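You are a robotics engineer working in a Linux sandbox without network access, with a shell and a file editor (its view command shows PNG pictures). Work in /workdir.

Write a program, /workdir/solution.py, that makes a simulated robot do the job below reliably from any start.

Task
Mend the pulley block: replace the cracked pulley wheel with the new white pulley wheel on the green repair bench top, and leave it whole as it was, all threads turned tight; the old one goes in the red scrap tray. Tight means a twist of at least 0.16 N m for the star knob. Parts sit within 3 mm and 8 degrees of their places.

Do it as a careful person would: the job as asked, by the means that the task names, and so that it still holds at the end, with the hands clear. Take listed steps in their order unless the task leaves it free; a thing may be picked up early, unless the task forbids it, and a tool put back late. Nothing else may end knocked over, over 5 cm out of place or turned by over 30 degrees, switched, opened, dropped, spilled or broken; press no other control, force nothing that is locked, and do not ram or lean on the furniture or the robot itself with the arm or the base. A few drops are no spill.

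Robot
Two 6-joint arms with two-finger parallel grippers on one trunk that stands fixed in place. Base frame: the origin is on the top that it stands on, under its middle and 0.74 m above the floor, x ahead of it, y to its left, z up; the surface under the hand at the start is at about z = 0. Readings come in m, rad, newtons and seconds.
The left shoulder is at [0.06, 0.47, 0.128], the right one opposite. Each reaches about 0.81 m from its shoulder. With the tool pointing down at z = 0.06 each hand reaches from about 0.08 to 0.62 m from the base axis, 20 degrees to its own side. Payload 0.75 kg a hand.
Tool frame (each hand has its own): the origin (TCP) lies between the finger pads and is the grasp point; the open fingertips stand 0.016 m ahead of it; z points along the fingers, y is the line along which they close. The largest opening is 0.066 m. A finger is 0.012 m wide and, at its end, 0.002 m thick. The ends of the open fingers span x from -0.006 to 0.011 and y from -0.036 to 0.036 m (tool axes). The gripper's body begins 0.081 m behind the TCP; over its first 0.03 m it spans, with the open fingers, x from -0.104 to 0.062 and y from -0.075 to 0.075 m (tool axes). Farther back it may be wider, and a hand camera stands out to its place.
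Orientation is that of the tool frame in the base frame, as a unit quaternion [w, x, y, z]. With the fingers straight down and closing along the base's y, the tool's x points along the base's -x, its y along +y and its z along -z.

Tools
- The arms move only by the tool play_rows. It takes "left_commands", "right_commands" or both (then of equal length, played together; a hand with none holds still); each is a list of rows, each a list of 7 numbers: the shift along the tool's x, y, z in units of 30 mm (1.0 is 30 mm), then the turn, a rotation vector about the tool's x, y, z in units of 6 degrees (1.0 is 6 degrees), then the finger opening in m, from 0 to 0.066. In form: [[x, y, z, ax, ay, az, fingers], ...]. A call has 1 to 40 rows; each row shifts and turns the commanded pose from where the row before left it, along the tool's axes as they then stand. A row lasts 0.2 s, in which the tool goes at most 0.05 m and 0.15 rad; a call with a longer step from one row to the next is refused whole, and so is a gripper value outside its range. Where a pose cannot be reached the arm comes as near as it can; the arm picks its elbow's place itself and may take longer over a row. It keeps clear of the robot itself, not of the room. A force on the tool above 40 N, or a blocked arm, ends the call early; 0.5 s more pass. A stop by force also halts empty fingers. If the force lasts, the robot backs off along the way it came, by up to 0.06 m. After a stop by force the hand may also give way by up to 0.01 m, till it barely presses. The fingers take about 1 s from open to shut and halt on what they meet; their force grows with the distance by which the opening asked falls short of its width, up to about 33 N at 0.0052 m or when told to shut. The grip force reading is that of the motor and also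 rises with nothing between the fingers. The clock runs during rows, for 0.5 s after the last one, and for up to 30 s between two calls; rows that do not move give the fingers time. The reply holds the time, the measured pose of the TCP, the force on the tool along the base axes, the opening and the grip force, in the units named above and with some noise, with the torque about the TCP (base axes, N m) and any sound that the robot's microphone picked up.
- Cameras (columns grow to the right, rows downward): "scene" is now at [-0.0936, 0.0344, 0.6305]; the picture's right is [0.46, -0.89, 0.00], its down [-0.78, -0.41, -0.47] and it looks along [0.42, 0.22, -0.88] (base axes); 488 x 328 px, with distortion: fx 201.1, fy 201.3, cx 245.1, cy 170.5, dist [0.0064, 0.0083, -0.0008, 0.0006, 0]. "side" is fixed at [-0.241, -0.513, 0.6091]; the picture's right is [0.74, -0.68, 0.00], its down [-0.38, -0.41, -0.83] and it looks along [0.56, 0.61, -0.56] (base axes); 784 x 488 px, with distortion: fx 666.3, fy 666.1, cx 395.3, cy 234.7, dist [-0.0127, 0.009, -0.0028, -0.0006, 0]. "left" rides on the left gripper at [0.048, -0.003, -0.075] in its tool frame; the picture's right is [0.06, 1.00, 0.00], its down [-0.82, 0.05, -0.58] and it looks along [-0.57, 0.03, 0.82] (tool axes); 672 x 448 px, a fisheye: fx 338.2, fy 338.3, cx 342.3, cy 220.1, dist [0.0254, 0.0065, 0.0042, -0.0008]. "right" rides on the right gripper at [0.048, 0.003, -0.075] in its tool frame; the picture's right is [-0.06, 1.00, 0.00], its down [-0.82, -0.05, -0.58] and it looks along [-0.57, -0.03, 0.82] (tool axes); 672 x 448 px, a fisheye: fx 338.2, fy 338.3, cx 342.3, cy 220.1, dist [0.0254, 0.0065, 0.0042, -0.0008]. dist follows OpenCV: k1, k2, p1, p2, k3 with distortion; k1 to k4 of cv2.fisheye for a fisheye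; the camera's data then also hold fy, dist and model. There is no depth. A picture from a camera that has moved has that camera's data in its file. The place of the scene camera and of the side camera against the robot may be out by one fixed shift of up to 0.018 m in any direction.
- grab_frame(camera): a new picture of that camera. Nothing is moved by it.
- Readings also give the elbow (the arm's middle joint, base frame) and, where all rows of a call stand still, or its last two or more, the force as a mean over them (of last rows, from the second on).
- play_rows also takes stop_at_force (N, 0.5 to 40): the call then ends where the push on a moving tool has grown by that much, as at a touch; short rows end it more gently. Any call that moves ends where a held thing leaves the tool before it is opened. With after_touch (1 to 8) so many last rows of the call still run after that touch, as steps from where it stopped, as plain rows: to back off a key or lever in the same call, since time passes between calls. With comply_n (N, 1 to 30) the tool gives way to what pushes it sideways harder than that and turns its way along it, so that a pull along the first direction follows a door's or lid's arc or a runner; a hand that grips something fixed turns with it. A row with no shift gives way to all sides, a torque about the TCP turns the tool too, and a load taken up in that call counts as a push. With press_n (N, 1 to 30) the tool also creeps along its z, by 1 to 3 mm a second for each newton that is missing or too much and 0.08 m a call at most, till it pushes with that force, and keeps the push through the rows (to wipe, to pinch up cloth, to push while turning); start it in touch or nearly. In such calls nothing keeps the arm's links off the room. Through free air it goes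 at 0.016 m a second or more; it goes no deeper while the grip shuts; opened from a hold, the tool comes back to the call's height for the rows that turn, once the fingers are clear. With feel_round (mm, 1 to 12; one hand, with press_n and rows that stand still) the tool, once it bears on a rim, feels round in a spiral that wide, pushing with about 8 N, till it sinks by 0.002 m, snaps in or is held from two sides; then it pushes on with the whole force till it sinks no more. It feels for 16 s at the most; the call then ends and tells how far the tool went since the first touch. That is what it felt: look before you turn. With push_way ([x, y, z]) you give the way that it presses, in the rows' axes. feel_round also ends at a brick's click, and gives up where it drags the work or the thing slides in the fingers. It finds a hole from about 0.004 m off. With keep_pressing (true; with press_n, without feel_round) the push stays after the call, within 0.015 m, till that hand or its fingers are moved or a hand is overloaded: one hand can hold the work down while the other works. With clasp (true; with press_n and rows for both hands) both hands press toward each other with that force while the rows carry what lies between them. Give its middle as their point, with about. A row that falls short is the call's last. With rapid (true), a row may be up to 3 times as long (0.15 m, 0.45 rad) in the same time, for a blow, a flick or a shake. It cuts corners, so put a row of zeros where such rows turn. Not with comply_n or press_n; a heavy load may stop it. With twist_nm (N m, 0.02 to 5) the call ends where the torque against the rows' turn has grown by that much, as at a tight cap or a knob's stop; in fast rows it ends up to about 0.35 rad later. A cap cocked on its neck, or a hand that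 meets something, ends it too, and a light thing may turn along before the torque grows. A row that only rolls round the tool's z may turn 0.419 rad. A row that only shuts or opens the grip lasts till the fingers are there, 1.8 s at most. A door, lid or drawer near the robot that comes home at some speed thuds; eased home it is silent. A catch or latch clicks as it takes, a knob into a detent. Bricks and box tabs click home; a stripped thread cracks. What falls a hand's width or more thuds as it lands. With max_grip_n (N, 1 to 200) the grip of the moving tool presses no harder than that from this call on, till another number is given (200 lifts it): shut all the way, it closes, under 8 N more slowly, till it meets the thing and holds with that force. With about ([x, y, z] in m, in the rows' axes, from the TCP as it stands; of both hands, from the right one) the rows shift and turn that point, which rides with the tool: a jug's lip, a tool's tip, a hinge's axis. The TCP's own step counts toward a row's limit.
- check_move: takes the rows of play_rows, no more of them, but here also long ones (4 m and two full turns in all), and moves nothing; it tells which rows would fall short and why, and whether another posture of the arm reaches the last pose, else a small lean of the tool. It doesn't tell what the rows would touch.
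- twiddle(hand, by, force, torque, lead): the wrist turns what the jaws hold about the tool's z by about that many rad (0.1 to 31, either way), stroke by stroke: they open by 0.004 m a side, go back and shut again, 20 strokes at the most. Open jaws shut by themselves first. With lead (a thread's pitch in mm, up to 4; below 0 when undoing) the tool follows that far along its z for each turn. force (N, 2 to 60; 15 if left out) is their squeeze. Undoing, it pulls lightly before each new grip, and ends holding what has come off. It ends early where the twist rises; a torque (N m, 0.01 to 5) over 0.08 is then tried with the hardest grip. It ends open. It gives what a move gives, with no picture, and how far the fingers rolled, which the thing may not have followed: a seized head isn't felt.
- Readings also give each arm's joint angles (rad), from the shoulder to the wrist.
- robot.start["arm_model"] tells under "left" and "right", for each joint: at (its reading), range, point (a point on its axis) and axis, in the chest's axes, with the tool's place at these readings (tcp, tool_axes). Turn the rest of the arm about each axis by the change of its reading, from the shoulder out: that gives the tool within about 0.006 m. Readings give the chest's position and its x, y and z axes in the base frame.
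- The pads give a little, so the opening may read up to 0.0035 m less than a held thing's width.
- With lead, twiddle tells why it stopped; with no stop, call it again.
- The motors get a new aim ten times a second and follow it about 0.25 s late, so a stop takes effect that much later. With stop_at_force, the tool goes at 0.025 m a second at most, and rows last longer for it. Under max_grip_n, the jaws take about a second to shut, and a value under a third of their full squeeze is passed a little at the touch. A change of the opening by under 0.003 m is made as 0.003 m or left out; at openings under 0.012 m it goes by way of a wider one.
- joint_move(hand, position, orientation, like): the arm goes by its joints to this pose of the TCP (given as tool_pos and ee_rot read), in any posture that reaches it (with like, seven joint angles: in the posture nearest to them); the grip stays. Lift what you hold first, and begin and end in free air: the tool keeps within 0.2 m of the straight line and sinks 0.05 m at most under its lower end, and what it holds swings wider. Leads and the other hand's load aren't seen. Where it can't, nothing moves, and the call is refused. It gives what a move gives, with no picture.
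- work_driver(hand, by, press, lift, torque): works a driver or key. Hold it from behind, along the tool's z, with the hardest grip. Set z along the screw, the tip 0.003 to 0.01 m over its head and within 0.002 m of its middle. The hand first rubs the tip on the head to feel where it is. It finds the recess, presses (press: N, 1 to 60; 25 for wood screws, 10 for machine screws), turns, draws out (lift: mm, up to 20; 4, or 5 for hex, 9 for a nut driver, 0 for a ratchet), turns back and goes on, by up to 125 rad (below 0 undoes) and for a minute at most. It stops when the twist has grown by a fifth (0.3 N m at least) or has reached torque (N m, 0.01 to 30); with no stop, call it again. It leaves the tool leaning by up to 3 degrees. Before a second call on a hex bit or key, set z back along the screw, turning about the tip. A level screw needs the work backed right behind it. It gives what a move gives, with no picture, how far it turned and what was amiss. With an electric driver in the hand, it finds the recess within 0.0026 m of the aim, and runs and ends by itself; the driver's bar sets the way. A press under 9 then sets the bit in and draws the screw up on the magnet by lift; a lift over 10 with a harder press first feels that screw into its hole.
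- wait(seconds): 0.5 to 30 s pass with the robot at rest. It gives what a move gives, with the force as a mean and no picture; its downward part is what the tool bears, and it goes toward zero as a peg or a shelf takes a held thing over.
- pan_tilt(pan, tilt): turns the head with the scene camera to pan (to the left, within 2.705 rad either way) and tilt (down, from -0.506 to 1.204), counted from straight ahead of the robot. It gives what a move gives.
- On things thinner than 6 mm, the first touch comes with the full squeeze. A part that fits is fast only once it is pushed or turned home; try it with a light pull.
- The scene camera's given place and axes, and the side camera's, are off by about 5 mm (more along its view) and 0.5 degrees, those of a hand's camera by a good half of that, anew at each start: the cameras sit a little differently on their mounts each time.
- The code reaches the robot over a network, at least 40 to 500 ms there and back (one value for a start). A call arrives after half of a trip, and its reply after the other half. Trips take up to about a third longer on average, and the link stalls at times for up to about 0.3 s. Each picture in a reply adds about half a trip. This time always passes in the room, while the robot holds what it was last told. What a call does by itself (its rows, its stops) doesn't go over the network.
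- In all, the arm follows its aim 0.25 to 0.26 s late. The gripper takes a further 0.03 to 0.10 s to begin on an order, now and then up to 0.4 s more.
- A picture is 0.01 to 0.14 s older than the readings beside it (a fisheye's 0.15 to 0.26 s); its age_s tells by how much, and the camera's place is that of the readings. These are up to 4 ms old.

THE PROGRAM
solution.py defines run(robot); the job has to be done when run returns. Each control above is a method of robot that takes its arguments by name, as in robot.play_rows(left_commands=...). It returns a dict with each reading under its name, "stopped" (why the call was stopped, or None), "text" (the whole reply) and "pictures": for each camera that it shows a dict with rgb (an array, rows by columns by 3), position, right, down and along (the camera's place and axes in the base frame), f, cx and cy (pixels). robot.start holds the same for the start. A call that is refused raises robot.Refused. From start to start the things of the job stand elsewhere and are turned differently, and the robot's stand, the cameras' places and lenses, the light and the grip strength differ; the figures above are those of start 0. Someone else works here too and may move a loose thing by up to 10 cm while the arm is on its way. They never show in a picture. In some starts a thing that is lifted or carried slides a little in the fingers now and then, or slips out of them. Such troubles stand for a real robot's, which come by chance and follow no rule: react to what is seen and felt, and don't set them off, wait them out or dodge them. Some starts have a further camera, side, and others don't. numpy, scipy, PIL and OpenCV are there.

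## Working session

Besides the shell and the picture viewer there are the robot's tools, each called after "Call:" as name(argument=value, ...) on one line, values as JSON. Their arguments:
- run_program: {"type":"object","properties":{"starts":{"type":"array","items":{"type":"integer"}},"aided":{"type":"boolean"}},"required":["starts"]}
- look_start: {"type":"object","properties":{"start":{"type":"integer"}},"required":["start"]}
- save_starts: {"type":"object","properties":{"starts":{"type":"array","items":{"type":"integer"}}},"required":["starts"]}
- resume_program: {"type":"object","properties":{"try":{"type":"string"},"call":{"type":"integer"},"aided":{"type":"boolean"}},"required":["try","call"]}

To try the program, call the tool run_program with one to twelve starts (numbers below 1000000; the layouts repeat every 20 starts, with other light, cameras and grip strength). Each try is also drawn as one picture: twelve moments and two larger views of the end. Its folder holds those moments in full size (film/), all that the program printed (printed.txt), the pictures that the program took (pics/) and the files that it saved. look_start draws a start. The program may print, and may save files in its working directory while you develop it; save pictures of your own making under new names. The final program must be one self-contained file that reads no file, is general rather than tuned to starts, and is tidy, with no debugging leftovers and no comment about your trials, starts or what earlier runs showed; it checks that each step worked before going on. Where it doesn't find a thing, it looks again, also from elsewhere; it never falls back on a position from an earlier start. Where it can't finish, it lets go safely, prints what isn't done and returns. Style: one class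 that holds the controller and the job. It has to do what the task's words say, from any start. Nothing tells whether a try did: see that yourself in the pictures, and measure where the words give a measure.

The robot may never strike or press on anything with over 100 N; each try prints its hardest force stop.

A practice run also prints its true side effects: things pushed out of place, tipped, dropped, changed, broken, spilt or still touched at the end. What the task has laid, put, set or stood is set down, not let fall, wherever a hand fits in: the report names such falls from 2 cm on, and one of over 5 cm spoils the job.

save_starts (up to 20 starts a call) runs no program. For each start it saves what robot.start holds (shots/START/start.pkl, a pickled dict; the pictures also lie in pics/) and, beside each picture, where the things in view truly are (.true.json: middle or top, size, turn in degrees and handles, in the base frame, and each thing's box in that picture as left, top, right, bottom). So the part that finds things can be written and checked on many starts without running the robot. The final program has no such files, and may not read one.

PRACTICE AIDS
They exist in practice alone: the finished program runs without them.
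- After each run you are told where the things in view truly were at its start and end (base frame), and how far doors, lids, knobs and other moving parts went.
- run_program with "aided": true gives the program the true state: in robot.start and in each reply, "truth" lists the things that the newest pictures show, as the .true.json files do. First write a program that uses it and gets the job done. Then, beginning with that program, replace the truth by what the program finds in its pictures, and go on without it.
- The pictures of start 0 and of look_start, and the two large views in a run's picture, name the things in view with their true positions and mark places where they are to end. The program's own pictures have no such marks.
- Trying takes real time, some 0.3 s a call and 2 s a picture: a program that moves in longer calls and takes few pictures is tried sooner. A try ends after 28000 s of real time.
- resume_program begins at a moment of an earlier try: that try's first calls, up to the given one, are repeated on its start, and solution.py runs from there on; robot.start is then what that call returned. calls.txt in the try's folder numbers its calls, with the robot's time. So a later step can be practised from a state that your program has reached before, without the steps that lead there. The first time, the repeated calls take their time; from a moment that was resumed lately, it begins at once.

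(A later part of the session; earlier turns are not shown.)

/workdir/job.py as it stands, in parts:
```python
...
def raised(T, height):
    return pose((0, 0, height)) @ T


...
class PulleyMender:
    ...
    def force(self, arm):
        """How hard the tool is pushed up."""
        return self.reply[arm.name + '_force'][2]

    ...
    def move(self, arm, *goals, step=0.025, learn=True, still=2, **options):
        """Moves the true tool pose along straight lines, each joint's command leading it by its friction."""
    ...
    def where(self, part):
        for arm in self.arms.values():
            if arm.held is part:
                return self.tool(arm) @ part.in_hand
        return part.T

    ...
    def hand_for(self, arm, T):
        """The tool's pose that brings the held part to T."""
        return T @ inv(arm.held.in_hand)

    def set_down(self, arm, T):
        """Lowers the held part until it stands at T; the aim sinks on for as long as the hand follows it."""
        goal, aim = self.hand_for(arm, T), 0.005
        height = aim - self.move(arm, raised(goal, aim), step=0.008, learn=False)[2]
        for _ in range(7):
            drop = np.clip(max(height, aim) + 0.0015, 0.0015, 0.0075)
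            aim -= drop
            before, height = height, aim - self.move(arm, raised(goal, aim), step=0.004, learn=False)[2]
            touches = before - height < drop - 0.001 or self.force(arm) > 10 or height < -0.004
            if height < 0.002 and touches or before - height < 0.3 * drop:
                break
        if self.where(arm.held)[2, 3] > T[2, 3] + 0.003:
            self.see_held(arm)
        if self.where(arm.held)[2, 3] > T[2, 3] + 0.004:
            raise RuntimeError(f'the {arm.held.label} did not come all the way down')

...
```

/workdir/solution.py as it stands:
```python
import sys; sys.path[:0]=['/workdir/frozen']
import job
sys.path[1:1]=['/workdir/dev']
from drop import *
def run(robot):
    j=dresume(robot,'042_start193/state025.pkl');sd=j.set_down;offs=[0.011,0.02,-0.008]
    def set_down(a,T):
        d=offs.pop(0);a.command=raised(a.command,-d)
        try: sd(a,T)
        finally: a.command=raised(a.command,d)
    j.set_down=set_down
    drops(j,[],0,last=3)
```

Call:
resume_program(try="042_start193", call=25, aided=true)

```text
start 193: the program crashed; ended at 284 s after 84 calls; force stops 1, the hardest at 56 N; side effects: pb washer is still touched; picture: runs/043_start193/film.png
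truly, at the start (base frame, m): white pulley wheel middle [0.25, 0.0, 0.037], turned -90.0 degrees; white pulley wheel middle [0.125, 0.037, 0.009], turned 129.0 degrees; cover plate middle [0.25, -0.043, 0.058], turned -90.0 degrees; thick washer middle [0.25, 0.0, 0.066], turned -90.0 degrees; thick washer middle [0.25, -0.086, 0.066], turned -90.0 degrees; star knob middle [0.25, 0.0, 0.084], turned -90.0 degrees; star knob middle [0.25, -0.086, 0.084], turned -90.0 degrees; cracked pulley wheel middle [0.25, -0.085, 0.037], turned -90.0 degrees; red scrap tray top [0.286, -0.265, 0.004], turned -80.0 degrees; tap body middle [0.318, -0.412, 0.032], turned -90.0 degrees; axle plate middle [0.25, -0.043, 0.047], turned -90.0 degrees; tap body middle [0.318, -0.492, 0.032], turned -90.0 degrees; valve stem middle [0.23, -0.433, 0.041], turned -90.0 degrees; valve stem middle [0.23, -0.388, 0.041], turned -90.0 degrees; black gasket middle [0.23, -0.474, 0.039], turned -90.0 degrees; pulley leaflet middle [0.558, -0.109, 0.133], turned -87.0 degrees
truly, at the end (base frame, m): white pulley wheel middle [0.25, 0.0, 0.037], turned -90.0 degrees; white pulley wheel middle [0.125, 0.037, 0.009], turned 129.0 degrees; cover plate middle [0.25, -0.043, 0.058], turned -90.0 degrees; thick washer middle [0.074, -0.206, 0.044], turned -90.0 degrees; thick washer middle [0.25, -0.086, 0.066], turned -90.0 degrees; star knob middle [0.074, -0.131, 0.014], turned -15.0 degrees; star knob middle [0.159, -0.155, 0.014], turned -14.0 degrees; cracked pulley wheel middle [0.25, -0.086, 0.037], turned -90.0 degrees; red scrap tray top [0.286, -0.265, 0.004], turned -80.0 degrees; red scrap tray middle [0.286, -0.265, 0.016], turned -80.0 degrees; axle plate middle [0.25, -0.043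, 0.047], turned -90.0 degrees; valve stem middle [0.23, -0.388, 0.041], turned -90.0 degrees; tap body middle [0.318, -0.412, 0.032], turned -90.0 degrees; tap body middle [0.318, -0.492, 0.032], turned -90.0 degrees; yellow welcome box right lid wing middle [-0.218, 0.092, 0.002], turned to 0.0 degrees (shut 90.0, open 0.0)
truly, parts that move: yellow welcome box lid flap turns from 90 (shut) to 0 (open) degrees: 0 at the start, 0 to 0 on the way, 0 at the end; yellow welcome box right lid wing turns from 90 (shut) to 0 (open) degrees: 0 at the start, 0 to 0 on the way, 0 at the end
Trying again, because the right arm was stopped in row 3 (right hand): the force on the tool passed its limit at 56 N (the readings are from after the stop); the commanded pose is now the measured one.
Traceback (most recent call last):
  File "solution.py", line 12, in run
    drops(j,[],0,last=3)
    ~~~~~^^^^^^^^^^^^^^^
  File "/workdir/frozen/drop.py", line 31, in drops
    j.persist(step,part)
    ~~~~~~~~~^^^^^^^^^^^
  File "/workdir/frozen/exp3.py", line 51, in persist
    super().persist(step,*part);j.done=getattr(j,'done',-1)+1
    ~~~~~~~~~~~~~~~^^^^^^^^^^^^
  File "/workdir/frozen/job.py", line 1856, in persist
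    self.free_hands()
    ~~~~~~~~~~~~~~~^^
  File "/workdir/frozen/exp3.py", line 83, in free_hands
    def free_hands(j): j.p('FREE HANDS');super().free_hands()
                                         ~~~~~~~~~~~~~~~~~~^^
  File "/workdir/frozen/job.py", line 1849, in free_hands
    (self.tip_out if arm.held.lost else self.park)(arm)
    ~~~~~~~~~~~~~~~~~~~~~~~~~~~~~~~~~~~~~~~~~~~~~~^^^^^
  File "/workdir/frozen/job.py", line 1548, in park
    self.set_down(arm, T)
    ~~~~~~~~~~~~~^^^^^^^^
  File "solution.py", line 8, in set_down
    d=offs.pop(0);a.command=raised(a.command,-d)
IndexError: pop from empty list
```

```bash
cd /workdir; grep "LOWER\|set down\|locate" runs/043_*/log.txt | cut -c1-170; cat runs/043_*/printed.txt
```

```text
  27 locate knob True [ 0.68 43.14 71.73] change [ 0.68  0.04  0.73 -0.89] [0.74]
  57 LOWER right knob z0 5.0>16.6/2N -2.5>8.3/2N -10.0>1.8/2N
  57 set down 1.8 tcp [-173.76  -88.55   26.  ] w 0.0346 F [0.3, 0.6, 2.4] q6 0.76
  61 locate knob True [-175.28  -90.06    0.04] change [-0.18 -0.15  0.04  7.32] [0.95]
  63 locate knob True [  0.75 -42.82  71.61] change [0.75 0.28 0.61 0.25] [0.69]
  91 LOWER right knob z0 5.0>24.5/2N -2.5>16.6/2N -10.0>8.8/2N -17.5>1.3/2N -20.3>0.6/14N
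  91 set down 0.6 tcp [ -89.16 -112.75   24.06] w 0.0346 F [0.1, -0.9, 14.5] q6 0.5
  95 locate knob True [ -90.51 -113.4     0.14] change [-0.15  0.5   0.14  5.65] [0.79]
  105 LOWER right washer z0 5.0>-0.1/20N
Trying again, because the right arm was stopped in row 3 (right hand): the force on the tool passed its limit at 56 N (the readings are from after the stop); the commanded pose is now the measured one.
Traceback (most recent call last):
  File "solution.py", line 12, in run
    drops(j,[],0,last=3)
    ~~~~~^^^^^^^^^^^^^^^
  File "/workdir/frozen/drop.py", line 31, in drops
    j.persist(step,part)
    ~~~~~~~~~^^^^^^^^^^^
  File "/workdir/frozen/exp3.py", line 51, in persist
    super().persist(step,*part);j.done=getattr(j,'done',-1)+1
    ~~~~~~~~~~~~~~~^^^^^^^^^^^^
  File "/workdir/frozen/job.py", line 1856, in persist
    self.free_hands()
    ~~~~~~~~~~~~~~~^^
  File "/workdir/frozen/exp3.py", line 83, in free_hands
    def free_hands(j): j.p('FREE HANDS');super().free_hands()
                                         ~~~~~~~~~~~~~~~~~~^^
  File "/workdir/frozen/job.py", line 1849, in free_hands
    (self.tip_out if arm.held.lost else self.park)(arm)
    ~~~~~~~~~~~~~~~~~~~~~~~~~~~~~~~~~~~~~~~~~~~~~~^^^^^
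  File "/workdir/frozen/job.py", line 1548, in park
    self.set_down(arm, T)
    ~~~~~~~~~~~~~^^^^^^^^
  File "solution.py", line 8, in set_down
    d=offs.pop(0);a.command=raised(a.command,-d)
IndexError: pop from empty list
```

```bash
cd /workdir && python3 - <<'E'
s=open('job.py').read()
a=s[s.index("        goal, aim = self.hand_for(arm, T), 0.005\n"):s.index("        if self.where(arm.held)[2, 3] > T[2, 3] + 0.003:")]
b='''        goal, aim, drop, height = self.hand_for(arm, T), 0.005, 0.0, np.inf
        for _ in range(8):
            error = self.move(arm, raised(goal, aim), step=0.004 if drop else 0.008, learn=False)[2]
            sunk, height = height - (aim - error), aim - error
            touches = sunk < drop - 0.001 or self.force(arm) > 10 or height < -0.004
            if height < 0.002 and touches or sunk < 0.3 * drop:
                break
            drop = np.clip(max(height, aim) + 0.0015, 0.0015, 0.0075)
            aim -= drop
'''
open('job.py','w').write(s.replace(a,b))
E
cp job.py frozen/; sed -i 's/offs=\[0.011,0.02,-0.008\]/offs=[-0.008,0.013,-0.008,-0.004,0.006,0,0,0,0,0]/; s/last=3/last=5/' solution.py; grep -n -A18 "def set_down" job.py
```

```text
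1521:    def set_down(self, arm, T):
1522-        """Lowers the held part until it stands at T; the aim sinks on for as long as the hand follows it."""
1523-        goal, aim, drop, height = self.hand_for(arm, T), 0.005, 0.0, np.inf
1524-        for _ in range(8):
1525-            error = self.move(arm, raised(goal, aim), step=0.004 if drop else 0.008, learn=False)[2]
1526-            sunk, height = height - (aim - error), aim - error
1527-            touches = sunk < drop - 0.001 or self.force(arm) > 10 or height < -0.004
1528-            if height < 0.002 and touches or sunk < 0.3 * drop:
1529-                break
1530-            drop = np.clip(max(height, aim) + 0.0015, 0.0015, 0.0075)
1531-            aim -= drop
1532-        if self.where(arm.held)[2, 3] > T[2, 3] + 0.003:
1533-            self.see_held(arm)
1534-        if self.where(arm.held)[2, 3] > T[2, 3] + 0.004:
1535-            raise RuntimeError(f'the {arm.held.label} did not come all the way down')
1536-
1537-    def park(self, arm, *takers):
1538-        """Puts the held part on the bench, within reach of these other arms too."""
1539-        part = arm.held
```

Call:
resume_program(try="042_start193", call=25, aided=true)

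```text
start 193: the program ran to its end; ended at 337 s after 120 calls; force stops 1, the hardest at 42 N; side effects: none; picture: runs/044_start193/film.png
truly, at the start (base frame, m): white pulley wheel middle [0.25, 0.0, 0.037], turned -90.0 degrees; white pulley wheel middle [0.125, 0.037, 0.009], turned 129.0 degrees; cover plate middle [0.25, -0.043, 0.058], turned -90.0 degrees; thick washer middle [0.25, 0.0, 0.066], turned -90.0 degrees; thick washer middle [0.25, -0.086, 0.066], turned -90.0 degrees; star knob middle [0.25, 0.0, 0.084], turned -90.0 degrees; star knob middle [0.25, -0.086, 0.084], turned -90.0 degrees; cracked pulley wheel middle [0.25, -0.085, 0.037], turned -90.0 degrees; red scrap tray top [0.286, -0.265, 0.004], turned -80.0 degrees; tap body middle [0.318, -0.412, 0.032], turned -90.0 degrees; axle plate middle [0.25, -0.043, 0.047], turned -90.0 degrees; tap body middle [0.318, -0.492, 0.032], turned -90.0 degrees; valve stem middle [0.23, -0.433, 0.041], turned -90.0 degrees; valve stem middle [0.23, -0.388, 0.041], turned -90.0 degrees; black gasket middle [0.23, -0.474, 0.039], turned -90.0 degrees; pulley leaflet middle [0.558, -0.109, 0.133], turned -87.0 degrees
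truly, at the end (base frame, m): brass spacer middle [0.25, 0.001, 0.05], turned -90.0 degrees; white pulley wheel middle [0.25, 0.001, 0.037], turned -90.0 degrees; brass spacer middle [0.25, -0.085, 0.05], turned -90.0 degrees; white pulley wheel middle [0.125, 0.037, 0.009], turned 129.0 degrees; cover plate middle [0.364, -0.036, 0.004], turned -90.0 degrees; thick washer middle [0.073, -0.202, 0.004], turned -89.0 degrees; thick washer middle [0.146, -0.226, 0.004], turned -91.0 degrees; star knob middle [0.074, -0.13, 0.014], turned -15.0 degrees; star knob middle [0.157, -0.155, 0.014], turned -15.0 degrees; cracked pulley wheel middle [0.25, -0.085, 0.037], turned -90.0 degrees; red scrap tray top [0.286, -0.265, 0.004], turned -80.0 degrees; valve stem middle [0.23, -0.388, 0.041], turned -90.0 degrees; tap body middle [0.318, -0.412, 0.032], turned -90.0 degrees; valve stem middle [0.23, -0.433, 0.041], turned -90.0 degrees; black gasket middle [0.23, -0.474, 0.039], turned -90.0 degrees; tap body middle [0.318, -0.492, 0.032], turned -90.0 degrees
truly, parts that move: yellow welcome box lid flap turns from 90 (shut) to 0 (open) degrees: 0 at the start, 0 to 0 on the way, 0 at the end; yellow welcome box right lid wing turns from 90 (shut) to 0 (open) degrees: 0 at the start, 0 to 0 on the way, 0 at the end
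Trying again, because the right arm was stopped in row 3 (right hand): the force on the tool passed its limit at 42 N (the readings are from after the stop); the commanded pose is now the measured one.
```

```bash
cd /workdir; grep "LOWER" runs/044_*/log.txt | cut -c1-170
```

```text
  52 LOWER right knob z0 5.0>0.2/15N
  87 LOWER right knob z0 5.0>18.5/3N -2.5>11.4/2N -10.0>3.1/1N -14.6>0.3/13N
  100 LOWER right washer z0 5.0>-0.1/22N
  115 LOWER right washer z0 5.0>1.1/6N
  122 LOWER right washer z0 5.0>10.3/2N -2.5>2.9/2N -6.9>0.6/19N
  140 LOWER right cover z0 5.0>3.9/2N -1.5>2.9/13N
```

```bash
cd /workdir && python3 - <<'E'
s=open('job.py').read()
a=s[s.index("        goal, aim, drop, height = self.hand_for(arm, T), 0.005, 0.0, np.inf\n"):s.index("        if self.where(arm.held)[2, 3] > T[2, 3] + 0.003:")]
b='''        goal, aim, drop, before = self.hand_for(arm, T), 0.005, 0.0, np.inf
        for _ in range(8):
            height = aim - self.move(arm, raised(goal, aim), step=0.004 if drop else 0.008, learn=False)[2]
            if height < 0.0018 or before - height < 0.3 * drop:
                break
            drop = min(max(height, aim - height) + 0.001, 0.0075)
            aim, before = aim - drop, height
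'''
open('job.py','w').write(s.replace(a,b))
E
cp job.py frozen/; cp job.py solution.py; cp job.py dev/job_v13.py; awk 'length>120' solution.py | wc -l; python3 -m pyflakes solution.py 2>&1 | head; diff dev/job_v11.py solution.py
```

```text
0
python3.13: No module named pyflakes
710a711
>         self.scrapped = False
1283,1284c1284,1286
<             if part.kind == 'tray' or upright and self.has_room(part, self.grasps(arm, part.kind, part.T)):
<                 part.lost = False
---
>             scrapped = part.kind == 'cracked' and self.in_tray(arm, part) and upright
>             if scrapped or part.kind == 'tray' or upright and self.has_room(part, self.grasps(arm, part.kind, part.T)):
>                 part.lost, self.scrapped = False, self.scrapped or scrapped
1288a1291,1296
>     def in_tray(self, arm, part):
>         """Whether a hand's camera shows the tray round a part."""
>         tray = self.parts['tray']
>         return (norm((part.T - tray.T)[:2, 3]) < 0.2 and self.locate(arm, tray, 0.13)
>                 and abs(apply(inv(tray.T), part.T[:3, 3])[:2]).max() < 0.04)
> 
1412a1421
>         points = points[points[:, 2] > TRAY_FLOOR + 0.0005]
1513,1520c1522,1526
<         """Lowers the held part until it stands at T."""
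<         goal = self.hand_for(arm, T)
<         error = self.move(arm, raised(goal, 0.005), step=0.008, learn=False)[2]
<         for depth in (0.0015, 0.003, 0.005):
<             if error < -0.004:
<                 break
<             error = self.move(arm, raised(goal, -depth), step=0.004, learn=False)[2]
<             if error < -0.001:
---
>         """Lowers the held part until it stands at T; the aim sinks on for as long as the hand follows it."""
>         goal, aim, drop, before = self.hand_for(arm, T), 0.005, 0.0, np.inf
>         for _ in range(8):
>             height = aim - self.move(arm, raised(goal, aim), step=0.004 if drop else 0.008, learn=False)[2]
>             if height < 0.0018 or before - height < 0.3 * drop:
1521a1528,1529
>             drop = min(max(height, aim - height) + 0.001, 0.0075)
>             aim, before = aim - drop, height
1789a1798,1799
>         if self.scrapped:
>             return
1810a1821
>             part.lost = True
1840c1851
<         for attempt in range(6):
---
>         for attempt in range(8):
1849c1860
<         raise RuntimeError('that went wrong six times')
---
>         raise RuntimeError('that went wrong eight times')
```

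Call:
run_program(starts=[150,151,152,153,154,155,156,157,158,159], aided=false)

```text
start 150: the program ran to its end; ended at 810 s after 373 calls; force stops 0; side effects: none; picture: runs/045_start150/film.png
truly, at the start (base frame, m): white pulley wheel middle [0.25, 0.101, 0.037], turned -90.0 degrees; white pulley wheel middle [0.363, 0.075, 0.009], turned 56.0 degrees; cover plate middle [0.25, 0.058, 0.058], turned -90.0 degrees; thick washer middle [0.25, 0.101, 0.066], turned -90.0 degrees; thick washer middle [0.25, 0.015, 0.066], turned -90.0 degrees; star knob middle [0.25, 0.101, 0.084], turned -90.0 degrees; star knob middle [0.25, 0.015, 0.084], turned -90.0 degrees; cracked pulley wheel middle [0.25, 0.015, 0.037], turned -90.0 degrees; red scrap tray top [0.186, -0.157, 0.004], turned -114.0 degrees; red scrap tray middle [0.186, -0.157, 0.016], turned -114.0 degrees; tap body middle [0.318, -0.312, 0.032], turned -90.0 degrees; valve stem middle [0.23, -0.287, 0.041], turned -90.0 degrees; axle plate middle [0.25, 0.058, 0.047], turned -90.0 degrees; pulley leaflet middle [0.529, 0.137, 0.133], turned -87.0 degrees; valve stem middle [0.23, -0.332, 0.041], turned -90.0 degrees; black gasket middle [0.23, -0.374, 0.039], turned -90.0 degrees
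truly, at the end (base frame, m): white pulley wheel middle [0.25, 0.101, 0.037], turned -90.0 degrees; white pulley wheel middle [0.25, 0.015, 0.037], turned 117.0 degrees; cover plate middle [0.25, 0.058, 0.058], turned -90.0 degrees; thick washer middle [0.251, 0.101, 0.066], turned -91.0 degrees; thick washer middle [0.25, 0.015, 0.066], turned -91.0 degrees; star knob middle [0.25, 0.101, 0.084], turned 90.0 degrees; star knob middle [0.25, 0.015, 0.084], turned -157.0 degrees; cracked pulley wheel middle [0.186, -0.155, 0.013], turned -105.0 degrees; red scrap tray top [0.186, -0.157, 0.004], turned -114.0 degrees; black gasket middle [0.23, -0.374, 0.039], turned -90.0 degrees; black gasket middle [0.23, -0.416, 0.039], turned -90.0 degrees; tap body middle [0.318, -0.392, 0.032], turned -90.0 degrees; valve stem middle [0.23, -0.332, 0.041], turned -90.0 degrees; tap body middle [0.318, -0.312, 0.032], turned -90.0 degrees; valve stem middle [0.23, -0.287, 0.041], turned -90.0 degrees; red scrap tray middle [0.186, -0.157, 0.016], turned -114.0 degrees
truly, parts that move: yellow welcome box lid flap turns from 90 (shut) to 0 (open) degrees: 0 at the start, 0 to 0 on the way, 0 at the end

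start 151: the program ran to its end; ended at 838 s after 399 calls; force stops 0; side effects: none; picture: runs/045_start151/film.png
truly, at the start (base frame, m): white pulley wheel middle [0.25, 0.15, 0.037], turned -90.0 degrees; white pulley wheel middle [0.132, 0.271, 0.009], turned 166.0 degrees; cover plate middle [0.25, 0.107, 0.058], turned -90.0 degrees; thick washer middle [0.25, 0.15, 0.066], turned -90.0 degrees; thick washer middle [0.25, 0.064, 0.066], turned -90.0 degrees; star knob middle [0.25, 0.15, 0.084], turned -90.0 degrees; star knob middle [0.25, 0.064, 0.084], turned -90.0 degrees; cracked pulley wheel middle [0.25, 0.065, 0.037], turned -90.0 degrees; red scrap tray top [0.303, -0.102, 0.004], turned -100.0 degrees; red scrap tray middle [0.303, -0.102, 0.016], turned -100.0 degrees; pulley leaflet middle [0.553, 0.007, 0.133], turned -104.0 degrees; axle plate middle [0.25, 0.107, 0.047], turned -90.0 degrees; tap body middle [0.318, -0.262, 0.032], turned -90.0 degrees; valve stem middle [0.23, -0.238, 0.041], turned -90.0 degrees; valve stem middle [0.23, -0.283, 0.041], turned -90.0 degrees; tap body middle [0.318, -0.342, 0.032], turned -90.0 degrees
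truly, at the end (base frame, m): white pulley wheel middle [0.251, 0.151, 0.037], turned -90.0 degrees; white pulley wheel middle [0.249, 0.065, 0.037], turned 151.0 degrees; cover plate middle [0.25, 0.108, 0.058], turned -91.0 degrees; thick washer middle [0.251, 0.151, 0.066], turned -136.0 degrees; thick washer middle [0.25, 0.065, 0.066], turned 180.0 degrees; star knob middle [0.25, 0.151, 0.084], turned 155.0 degrees; star knob middle [0.25, 0.065, 0.084], turned 150.0 degrees; cracked pulley wheel middle [0.302, -0.103, 0.013], turned -75.0 degrees; red scrap tray top [0.303, -0.102, 0.004], turned -100.0 degrees; black gasket middle [0.23, -0.366, 0.039], turned -90.0 degrees; black gasket middle [0.23, -0.324, 0.039], turned -90.0 degrees; tap body middle [0.318, -0.342, 0.032], turned -90.0 degrees; valve stem middle [0.23, -0.283, 0.041], turned -90.0 degrees; tap body middle [0.318, -0.262, 0.032], turned -90.0 degrees; valve stem middle [0.23, -0.238, 0.041], turned -90.0 degrees; axle plate middle [0.25, 0.108, 0.047], turned -90.0 degrees

start 152: the program ran to its end; ended at 865 s after 388 calls; force stops 0; side effects: none; picture: runs/045_start152/film.png
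truly, at the start (base frame, m): white pulley wheel middle [0.25, 0.101, 0.037], turned -90.0 degrees; white pulley wheel middle [0.243, 0.276, 0.009], turned -13.0 degrees; cover plate middle [0.25, 0.058, 0.058], turned -90.0 degrees; thick washer middle [0.25, 0.101, 0.066], turned -90.0 degrees; thick washer middle [0.25, 0.015, 0.066], turned -90.0 degrees; star knob middle [0.25, 0.101, 0.084], turned -90.0 degrees; star knob middle [0.25, 0.015, 0.084], turned -90.0 degrees; cracked pulley wheel middle [0.25, 0.015, 0.037], turned -90.0 degrees; red scrap tray top [0.182, -0.147, 0.004], turned -70.0 degrees; axle plate middle [0.25, 0.058, 0.047], turned -90.0 degrees; red scrap tray middle [0.182, -0.147, 0.016], turned -70.0 degrees; pulley leaflet middle [0.595, -0.051, 0.133], turned -92.0 degrees; tap body middle [0.318, -0.312, 0.032], turned -90.0 degrees; valve stem middle [0.23, -0.287, 0.041], turned -90.0 degrees; valve stem middle [0.23, -0.332, 0.041], turned -90.0 degrees; black gasket middle [0.23, -0.374, 0.039], turned -90.0 degrees
truly, at the end (base frame, m): white pulley wheel middle [0.251, 0.101, 0.037], turned -90.0 degrees; white pulley wheel middle [0.25, 0.015, 0.037], turned -59.0 degrees; cover plate middle [0.25, 0.057, 0.058], turned -90.0 degrees; thick washer middle [0.25, 0.101, 0.066], turned -89.0 degrees; thick washer middle [0.25, 0.015, 0.066], turned -121.0 degrees; star knob middle [0.25, 0.101, 0.084], turned 153.0 degrees; star knob middle [0.25, 0.015, 0.084], turned 145.0 degrees; cracked pulley wheel middle [0.181, -0.145, 0.013], turned -120.0 degrees; red scrap tray top [0.182, -0.147, 0.004], turned -70.0 degrees; black gasket middle [0.23, -0.374, 0.039], turned -90.0 degrees; black gasket middle [0.23, -0.416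, 0.039], turned -90.0 degrees; tap body middle [0.318, -0.392, 0.032], turned -90.0 degrees; valve stem middle [0.23, -0.332, 0.041], turned -90.0 degrees; tap body middle [0.318, -0.312, 0.032], turned -90.0 degrees; valve stem middle [0.23, -0.287, 0.041], turned -90.0 degrees; red scrap tray middle [0.182, -0.147, 0.016], turned -70.0 degrees
truly, parts that move: yellow welcome box lid flap turns from 90 (shut) to 0 (open) degrees: 0 at the start, 0 to 0 on the way, 0 at the end

start 153: the program ran to its end; ended at 841 s after 377 calls; force stops 0; side effects: none; picture: runs/045_start153/film.png
truly, at the start (base frame, m): white pulley wheel middle [0.25, 0.0, 0.037], turned -90.0 degrees; white pulley wheel middle [0.125, 0.037, 0.009], turned 129.0 degrees; cover plate middle [0.25, -0.043, 0.058], turned -90.0 degrees; thick washer middle [0.25, 0.0, 0.066], turned -90.0 degrees; thick washer middle [0.25, -0.086, 0.066], turned -90.0 degrees; star knob middle [0.25, 0.0, 0.084], turned -90.0 degrees; star knob middle [0.25, -0.086, 0.084], turned -90.0 degrees; cracked pulley wheel middle [0.25, -0.085, 0.037], turned -90.0 degrees; red scrap tray top [0.286, -0.265, 0.004], turned -80.0 degrees; axle plate middle [0.25, -0.043, 0.047], turned -90.0 degrees; red scrap tray middle [0.286, -0.265, 0.016], turned -80.0 degrees; valve stem middle [0.23, -0.388, 0.041], turned -90.0 degrees; tap body middle [0.318, -0.412, 0.032], turned -90.0 degrees; pulley leaflet middle [0.558, -0.109, 0.133], turned -87.0 degrees; valve stem middle [0.23, -0.433, 0.041], turned -90.0 degrees; black gasket middle [0.23, -0.474, 0.039], turned -90.0 degrees
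truly, at the end (base frame, m): white pulley wheel middle [0.25, 0.001, 0.037], turned -90.0 degrees; white pulley wheel middle [0.25, -0.085, 0.037], turned 174.0 degrees; cover plate middle [0.25, -0.041, 0.058], turned -90.0 degrees; thick washer middle [0.25, 0.001, 0.066], turned -90.0 degrees; thick washer middle [0.25, -0.085, 0.066], turned -122.0 degrees; star knob middle [0.25, 0.001, 0.084], turned 164.0 degrees; star knob middle [0.25, -0.085, 0.084], turned 159.0 degrees; cracked pulley wheel middle [0.284, -0.265, 0.013], turned -135.0 degrees; red scrap tray top [0.286, -0.265, 0.004], turned -80.0 degrees; valve stem middle [0.23, -0.388, 0.041], turned -90.0 degrees; tap body middle [0.318, -0.412, 0.032], turned -90.0 degrees; valve stem middle [0.23, -0.433, 0.041], turned -90.0 degrees; black gasket middle [0.23, -0.474, 0.039], turned -90.0 degrees; tap body middle [0.318, -0.492, 0.032], turned -90.0 degrees; black gasket middle [0.23, -0.516, 0.039], turned -90.0 degrees; red scrap tray middle [0.286, -0.265, 0.016], turned -80.0 degrees
truly, parts that move: yellow welcome box lid flap turns from 90 (shut) to 0 (open) degrees: 0 at the start, 0 to 0 on the way, 0 at the end; yellow welcome box right lid wing turns from 90 (shut) to 0 (open) degrees: 0 at the start, 0 to 0 on the way, 0 at the end; yellow welcome box lid turns from 90 (shut) to 0 (open) degrees: 0 at the start, 0 to 0 on the way, 0 at the end

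start 154: the program ran to its end; ended at 929 s after 395 calls; force stops 0; side effects: none; picture: runs/045_start154/film.png
truly, at the start (base frame, m): white pulley wheel middle [0.25, 0.101, 0.037], turned -90.0 degrees; white pulley wheel middle [0.184, 0.261, 0.009], turned -53.0 degrees; cover plate middle [0.25, 0.058, 0.058], turned -90.0 degrees; thick washer middle [0.25, 0.101, 0.066], turned -90.0 degrees; thick washer middle [0.25, 0.015, 0.066], turned -90.0 degrees; star knob middle [0.25, 0.101, 0.084], turned -90.0 degrees; star knob middle [0.25, 0.015, 0.084], turned -90.0 degrees; cracked pulley wheel middle [0.25, 0.015, 0.037], turned -90.0 degrees; red scrap tray top [0.254, -0.143, 0.004], turned -99.0 degrees; pulley leaflet middle [0.493, -0.023, 0.133], turned -99.0 degrees; red scrap tray middle [0.254, -0.143, 0.016], turned -99.0 degrees; axle plate middle [0.25, 0.058, 0.047], turned -90.0 degrees; tap body middle [0.318, -0.312, 0.032], turned -90.0 degrees; valve stem middle [0.23, -0.287, 0.041], turned -90.0 degrees; valve stem middle [0.23, -0.332, 0.041], turned -90.0 degrees; black gasket middle [0.23, -0.374, 0.039], turned -90.0 degrees
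truly, at the end (base frame, m): white pulley wheel middle [0.25, 0.101, 0.037], turned -91.0 degrees; white pulley wheel middle [0.249, 0.015, 0.037], turned -84.0 degrees; cover plate middle [0.25, 0.058, 0.058], turned -90.0 degrees; thick washer middle [0.251, 0.101, 0.066], turned -21.0 degrees; thick washer middle [0.25, 0.015, 0.066], turned -90.0 degrees; star knob middle [0.25, 0.101, 0.084], turned -151.0 degrees; star knob middle [0.25, 0.015, 0.084], turned -97.0 degrees; cracked pulley wheel middle [0.252, -0.144, 0.013], turned -120.0 degrees; red scrap tray top [0.254, -0.143, 0.004], turned -99.0 degrees; black gasket middle [0.23, -0.416, 0.039], turned -90.0 degrees; black gasket middle [0.23, -0.374, 0.039], turned -90.0 degrees; tap body middle [0.318, -0.392, 0.032], turned -90.0 degrees; valve stem middle [0.23, -0.332, 0.041], turned -90.0 degrees; tap body middle [0.318, -0.312, 0.032], turned -90.0 degrees; valve stem middle [0.23, -0.287, 0.041], turned -90.0 degrees; red scrap tray middle [0.254, -0.143, 0.016], turned -99.0 degrees
Trying again, because a knob sits askew in the fingers.

start 155: the program ran to its end; ended at 839 s after 384 calls; force stops 0; side effects: none; picture: runs/045_start155/film.png
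truly, at the start (base frame, m): white pulley wheel middle [0.25, 0.001, 0.037], turned -90.0 degrees; white pulley wheel middle [0.115, 0.176, 0.009], turned 48.0 degrees; cover plate middle [0.25, -0.042, 0.058], turned -90.0 degrees; thick washer middle [0.25, 0.001, 0.066], turned -90.0 degrees; thick washer middle [0.25, -0.085, 0.066], turned -90.0 degrees; star knob middle [0.25, 0.001, 0.084], turned -90.0 degrees; star knob middle [0.25, -0.085, 0.084], turned -90.0 degrees; cracked pulley wheel middle [0.25, -0.085, 0.037], turned -90.0 degrees; red scrap tray top [0.256, -0.242, 0.004], turned -92.0 degrees; axle plate middle [0.25, -0.042, 0.047], turned -90.0 degrees; pulley leaflet middle [0.466, 0.001, 0.133], turned -93.0 degrees; red scrap tray middle [0.256, -0.242, 0.016], turned -92.0 degrees; valve stem middle [0.23, -0.387, 0.041], turned -90.0 degrees; tap body middle [0.318, -0.412, 0.032], turned -90.0 degrees; valve stem middle [0.23, -0.432, 0.041], turned -90.0 degrees; black gasket middle [0.23, -0.474, 0.039], turned -90.0 degrees
truly, at the end (base frame, m): brass spacer middle [0.25, 0.0, 0.05], turned -90.0 degrees; white pulley wheel middle [0.249, 0.0, 0.037], turned -90.0 degrees; brass spacer middle [0.25, -0.085, 0.024], turned -90.0 degrees; brass spacer middle [0.25, -0.086, 0.05], turned -94.0 degrees; white pulley wheel middle [0.249, -0.086, 0.037], turned 137.0 degrees; cover plate middle [0.249, -0.043, 0.058], turned -90.0 degrees; thick washer middle [0.25, 0.0, 0.066], turned -90.0 degrees; thick washer middle [0.25, -0.086, 0.066], turned -106.0 degrees; star knob middle [0.25, 0.0, 0.084], turned 44.0 degrees; star knob middle [0.25, -0.086, 0.084], turned -20.0 degrees; cracked pulley wheel middle [0.254, -0.242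, 0.013], turned -135.0 degrees; red scrap tray top [0.256, -0.242, 0.004], turned -92.0 degrees; valve stem middle [0.23, -0.387, 0.041], turned -90.0 degrees; tap body middle [0.318, -0.412, 0.032], turned -90.0 degrees; valve stem middle [0.23, -0.432, 0.041], turned -90.0 degrees; black gasket middle [0.23, -0.474, 0.039], turned -90.0 degrees
truly, parts that move: yellow welcome box lid flap turns from 90 (shut) to 0 (open) degrees: 0 at the start, 0 to 0 on the way, 0 at the end; yellow welcome box right lid wing turns from 90 (shut) to 0 (open) degrees: 0 at the start, 0 to 0 on the way, 0 at the end; yellow welcome box lid turns from 90 (shut) to 0 (open) degrees: 0 at the start, 0 to 0 on the way, 0 at the end

start 156: the program ran to its end; ended at 762 s after 379 calls; force stops 0; side effects: none; picture: runs/045_start156/film.png
truly, at the start (base frame, m): white pulley wheel middle [0.25, 0.1, 0.037], turned -90.0 degrees; white pulley wheel middle [0.168, 0.225, 0.009], turned -134.0 degrees; cover plate middle [0.25, 0.057, 0.058], turned -90.0 degrees; thick washer middle [0.25, 0.1, 0.066], turned -90.0 degrees; thick washer middle [0.25, 0.014, 0.066], turned -90.0 degrees; star knob middle [0.25, 0.1, 0.084], turned -90.0 degrees; star knob middle [0.25, 0.014, 0.084], turned -90.0 degrees; cracked pulley wheel middle [0.25, 0.015, 0.037], turned -90.0 degrees; red scrap tray top [0.212, -0.184, 0.004], turned -81.0 degrees; red scrap tray middle [0.212, -0.184, 0.016], turned -81.0 degrees; tap body middle [0.318, -0.312, 0.032], turned -90.0 degrees; pulley leaflet middle [0.482, 0.024, 0.133], turned -83.0 degrees; valve stem middle [0.23, -0.288, 0.041], turned -90.0 degrees; axle plate middle [0.25, 0.057, 0.047], turned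 -90.0 degrees; valve stem middle [0.23, -0.333, 0.041], turned -90.0 degrees; black gasket middle [0.23, -0.374, 0.039], turned -90.0 degrees
truly, at the end (base frame, m): white pulley wheel middle [0.251, 0.101, 0.037], turned -91.0 degrees; white pulley wheel middle [0.25, 0.015, 0.037], turned -164.0 degrees; cover plate middle [0.25, 0.058, 0.058], turned -90.0 degrees; thick washer middle [0.25, 0.101, 0.066], turned -105.0 degrees; thick washer middle [0.25, 0.015, 0.066], turned -60.0 degrees; star knob middle [0.25, 0.101, 0.084], turned 157.0 degrees; star knob middle [0.25, 0.015, 0.084], turned -89.0 degrees; cracked pulley wheel middle [0.21, -0.185, 0.013], turned -120.0 degrees; red scrap tray top [0.212, -0.184, 0.004], turned -81.0 degrees; black gasket middle [0.23, -0.374, 0.039], turned -90.0 degrees; black gasket middle [0.23, -0.416, 0.039], turned -90.0 degrees; tap body middle [0.318, -0.392, 0.032], turned -90.0 degrees; valve stem middle [0.23, -0.333, 0.041], turned -90.0 degrees; tap body middle [0.318, -0.312, 0.032], turned -90.0 degrees; valve stem middle [0.23, -0.288, 0.041], turned -90.0 degrees; red scrap tray middle [0.212, -0.184, 0.016], turned -81.0 degrees
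truly, parts that move: yellow welcome box lid flap turns from 90 (shut) to 0 (open) degrees: 0 at the start, 0 to 0 on the way, 0 at the end

start 157: the program ran to its end; ended at 819 s after 402 calls; force stops 0; side effects: none; picture: runs/045_start157/film.png
truly, at the start (base frame, m): white pulley wheel middle [0.25, 0.1, 0.037], turned -90.0 degrees; white pulley wheel middle [0.251, 0.299, 0.009], turned -77.0 degrees; cover plate middle [0.25, 0.057, 0.058], turned -90.0 degrees; thick washer middle [0.25, 0.1, 0.066], turned -90.0 degrees; thick washer middle [0.25, 0.014, 0.066], turned -90.0 degrees; star knob middle [0.25, 0.1, 0.084], turned -90.0 degrees; star knob middle [0.25, 0.014, 0.084], turned -90.0 degrees; cracked pulley wheel middle [0.25, 0.015, 0.037], turned -90.0 degrees; red scrap tray top [0.303, -0.159, 0.004], turned -113.0 degrees; red scrap tray middle [0.303, -0.159, 0.016], turned -113.0 degrees; axle plate middle [0.25, 0.057, 0.047], turned -90.0 degrees; tap body middle [0.318, -0.312, 0.032], turned -90.0 degrees; valve stem middle [0.23, -0.288, 0.041], turned -90.0 degrees; pulley leaflet middle [0.546, -0.081, 0.133], turned -91.0 degrees; valve stem middle [0.23, -0.333, 0.041], turned -90.0 degrees; black gasket middle [0.23, -0.374, 0.039], turned -90.0 degrees
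truly, at the end (base frame, m): white pulley wheel middle [0.25, 0.101, 0.037], turned -90.0 degrees; white pulley wheel middle [0.249, 0.015, 0.037], turned -124.0 degrees; cover plate middle [0.25, 0.058, 0.058], turned -90.0 degrees; thick washer middle [0.25, 0.1, 0.066], turned -121.0 degrees; thick washer middle [0.25, 0.015, 0.066], turned -92.0 degrees; star knob middle [0.25, 0.101, 0.084], turned 155.0 degrees; star knob middle [0.25, 0.015, 0.084], turned -91.0 degrees; cracked pulley wheel middle [0.302, -0.159, 0.013], turned -120.0 degrees; red scrap tray top [0.303, -0.159, 0.004], turned -113.0 degrees; black gasket middle [0.23, -0.374, 0.039], turned -90.0 degrees; black gasket middle [0.23, -0.416, 0.039], turned -90.0 degrees; tap body middle [0.318, -0.392, 0.032], turned -90.0 degrees; valve stem middle [0.23, -0.333, 0.041], turned -90.0 degrees; tap body middle [0.318, -0.312, 0.032], turned -90.0 degrees; valve stem middle [0.23, -0.288, 0.041], turned -90.0 degrees; red scrap tray middle [0.303, -0.159, 0.016], turned -113.0 degrees
truly, parts that move: yellow welcome box lid flap turns from 90 (shut) to 0 (open) degrees: 0 at the start, 0 to 0 on the way, 0 at the end
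Trying again, because a knob sits askew in the fingers.

start 158: the program ran to its end; ended at 873 s after 401 calls; force stops 0; side effects: none; picture: runs/045_start158/film.png
truly, at the start (base frame, m): white pulley wheel middle [0.25, 0.101, 0.037], turned -90.0 degrees; white pulley wheel middle [0.151, 0.051, 0.009], turned 104.0 degrees; cover plate middle [0.25, 0.058, 0.058], turned -90.0 degrees; thick washer middle [0.25, 0.101, 0.066], turned -90.0 degrees; thick washer middle [0.25, 0.015, 0.066], turned -90.0 degrees; star knob middle [0.25, 0.101, 0.084], turned -90.0 degrees; star knob middle [0.25, 0.015, 0.084], turned -90.0 degrees; cracked pulley wheel middle [0.25, 0.015, 0.037], turned -90.0 degrees; red scrap tray top [0.163, -0.184, 0.004], turned -76.0 degrees; axle plate middle [0.25, 0.058, 0.047], turned -90.0 degrees; red scrap tray middle [0.163, -0.184, 0.016], turned -76.0 degrees; tap body middle [0.318, -0.312, 0.032], turned -90.0 degrees; pulley leaflet middle [0.584, 0.182, 0.133], turned -90.0 degrees; valve stem middle [0.23, -0.287, 0.041], turned -90.0 degrees; valve stem middle [0.23, -0.332, 0.041], turned -90.0 degrees; black gasket middle [0.23, -0.374, 0.039], turned -90.0 degrees
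truly, at the end (base frame, m): white pulley wheel middle [0.25, 0.1, 0.037], turned -90.0 degrees; white pulley wheel middle [0.25, 0.014, 0.037], turned 152.0 degrees; cover plate middle [0.251, 0.057, 0.058], turned -90.0 degrees; thick washer middle [0.251, 0.101, 0.066], turned -103.0 degrees; thick washer middle [0.25, 0.015, 0.066], turned -120.0 degrees; star knob middle [0.25, 0.101, 0.084], turned 91.0 degrees; star knob middle [0.25, 0.015, 0.084], turned 147.0 degrees; cracked pulley wheel middle [0.163, -0.182, 0.013], turned -121.0 degrees; red scrap tray top [0.163, -0.184, 0.004], turned -76.0 degrees; black gasket middle [0.23, -0.374, 0.039], turned -90.0 degrees; black gasket middle [0.23, -0.416, 0.039], turned -90.0 degrees; tap body middle [0.318, -0.392, 0.032], turned -90.0 degrees; valve stem middle [0.23, -0.332, 0.041], turned -90.0 degrees; tap body middle [0.318, -0.312, 0.032], turned -90.0 degrees; valve stem middle [0.23, -0.287, 0.041], turned -90.0 degrees; red scrap tray middle [0.163, -0.184, 0.016], turned -76.0 degrees

start 159: the program ran to its end; ended at 860 s after 379 calls; force stops 0; side effects: none; picture: runs/045_start159/film.png
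truly, at the start (base frame, m): white pulley wheel middle [0.25, 0.15, 0.037], turned -90.0 degrees; white pulley wheel middle [0.336, 0.299, 0.009], turned -7.0 degrees; cover plate middle [0.25, 0.107, 0.058], turned -90.0 degrees; thick washer middle [0.25, 0.15, 0.066], turned -90.0 degrees; thick washer middle [0.25, 0.064, 0.066], turned -90.0 degrees; star knob middle [0.25, 0.15, 0.084], turned -90.0 degrees; star knob middle [0.25, 0.064, 0.084], turned -90.0 degrees; cracked pulley wheel middle [0.25, 0.065, 0.037], turned -90.0 degrees; red scrap tray top [0.132, -0.128, 0.004], turned -80.0 degrees; pulley leaflet middle [0.554, 0.015, 0.133], turned -84.0 degrees; axle plate middle [0.25, 0.107, 0.047], turned -90.0 degrees; tap body middle [0.318, -0.262, 0.032], turned -90.0 degrees; valve stem middle [0.23, -0.238, 0.041], turned -90.0 degrees; red scrap tray middle [0.132, -0.128, 0.016], turned -80.0 degrees; valve stem middle [0.23, -0.283, 0.041], turned -90.0 degrees; tap body middle [0.318, -0.342, 0.032], turned -90.0 degrees
truly, at the end (base frame, m): white pulley wheel middle [0.251, 0.151, 0.037], turned -90.0 degrees; white pulley wheel middle [0.25, 0.065, 0.037], turned -67.0 degrees; cover plate middle [0.25, 0.108, 0.058], turned -90.0 degrees; thick washer middle [0.251, 0.151, 0.066], turned -135.0 degrees; thick washer middle [0.25, 0.065, 0.066], turned -120.0 degrees; star knob middle [0.25, 0.151, 0.084], turned 152.0 degrees; star knob middle [0.25, 0.065, 0.084], turned 148.0 degrees; cracked pulley wheel middle [0.131, -0.129, 0.013], turned -15.0 degrees; red scrap tray top [0.132, -0.128, 0.004], turned -80.0 degrees; black gasket middle [0.23, -0.366, 0.039], turned -90.0 degrees; tap body middle [0.318, -0.342, 0.032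], turned -90.0 degrees; black gasket middle [0.23, -0.324, 0.039], turned -90.0 degrees; valve stem middle [0.23, -0.283, 0.041], turned -90.0 degrees; tap body middle [0.318, -0.262, 0.032], turned -90.0 degrees; valve stem middle [0.23, -0.238, 0.041], turned -90.0 degrees; axle plate middle [0.25, 0.108, 0.047], turned -90.0 degrees
```

```bash
cd /workdir && cmp solution.py job.py && cmp solution.py frozen/job.py && wc -l solution.py && ls runs | tail -12 && ls runs/045_start154
```

```text
1902 solution.py
043_start193
044_start193
045_start150
045_start151
045_start152
045_start153
045_start154
045_start155
045_start156
045_start157
045_start158
045_start159
calls.txt
film
film.png
pics
printed.txt
solution.py
```

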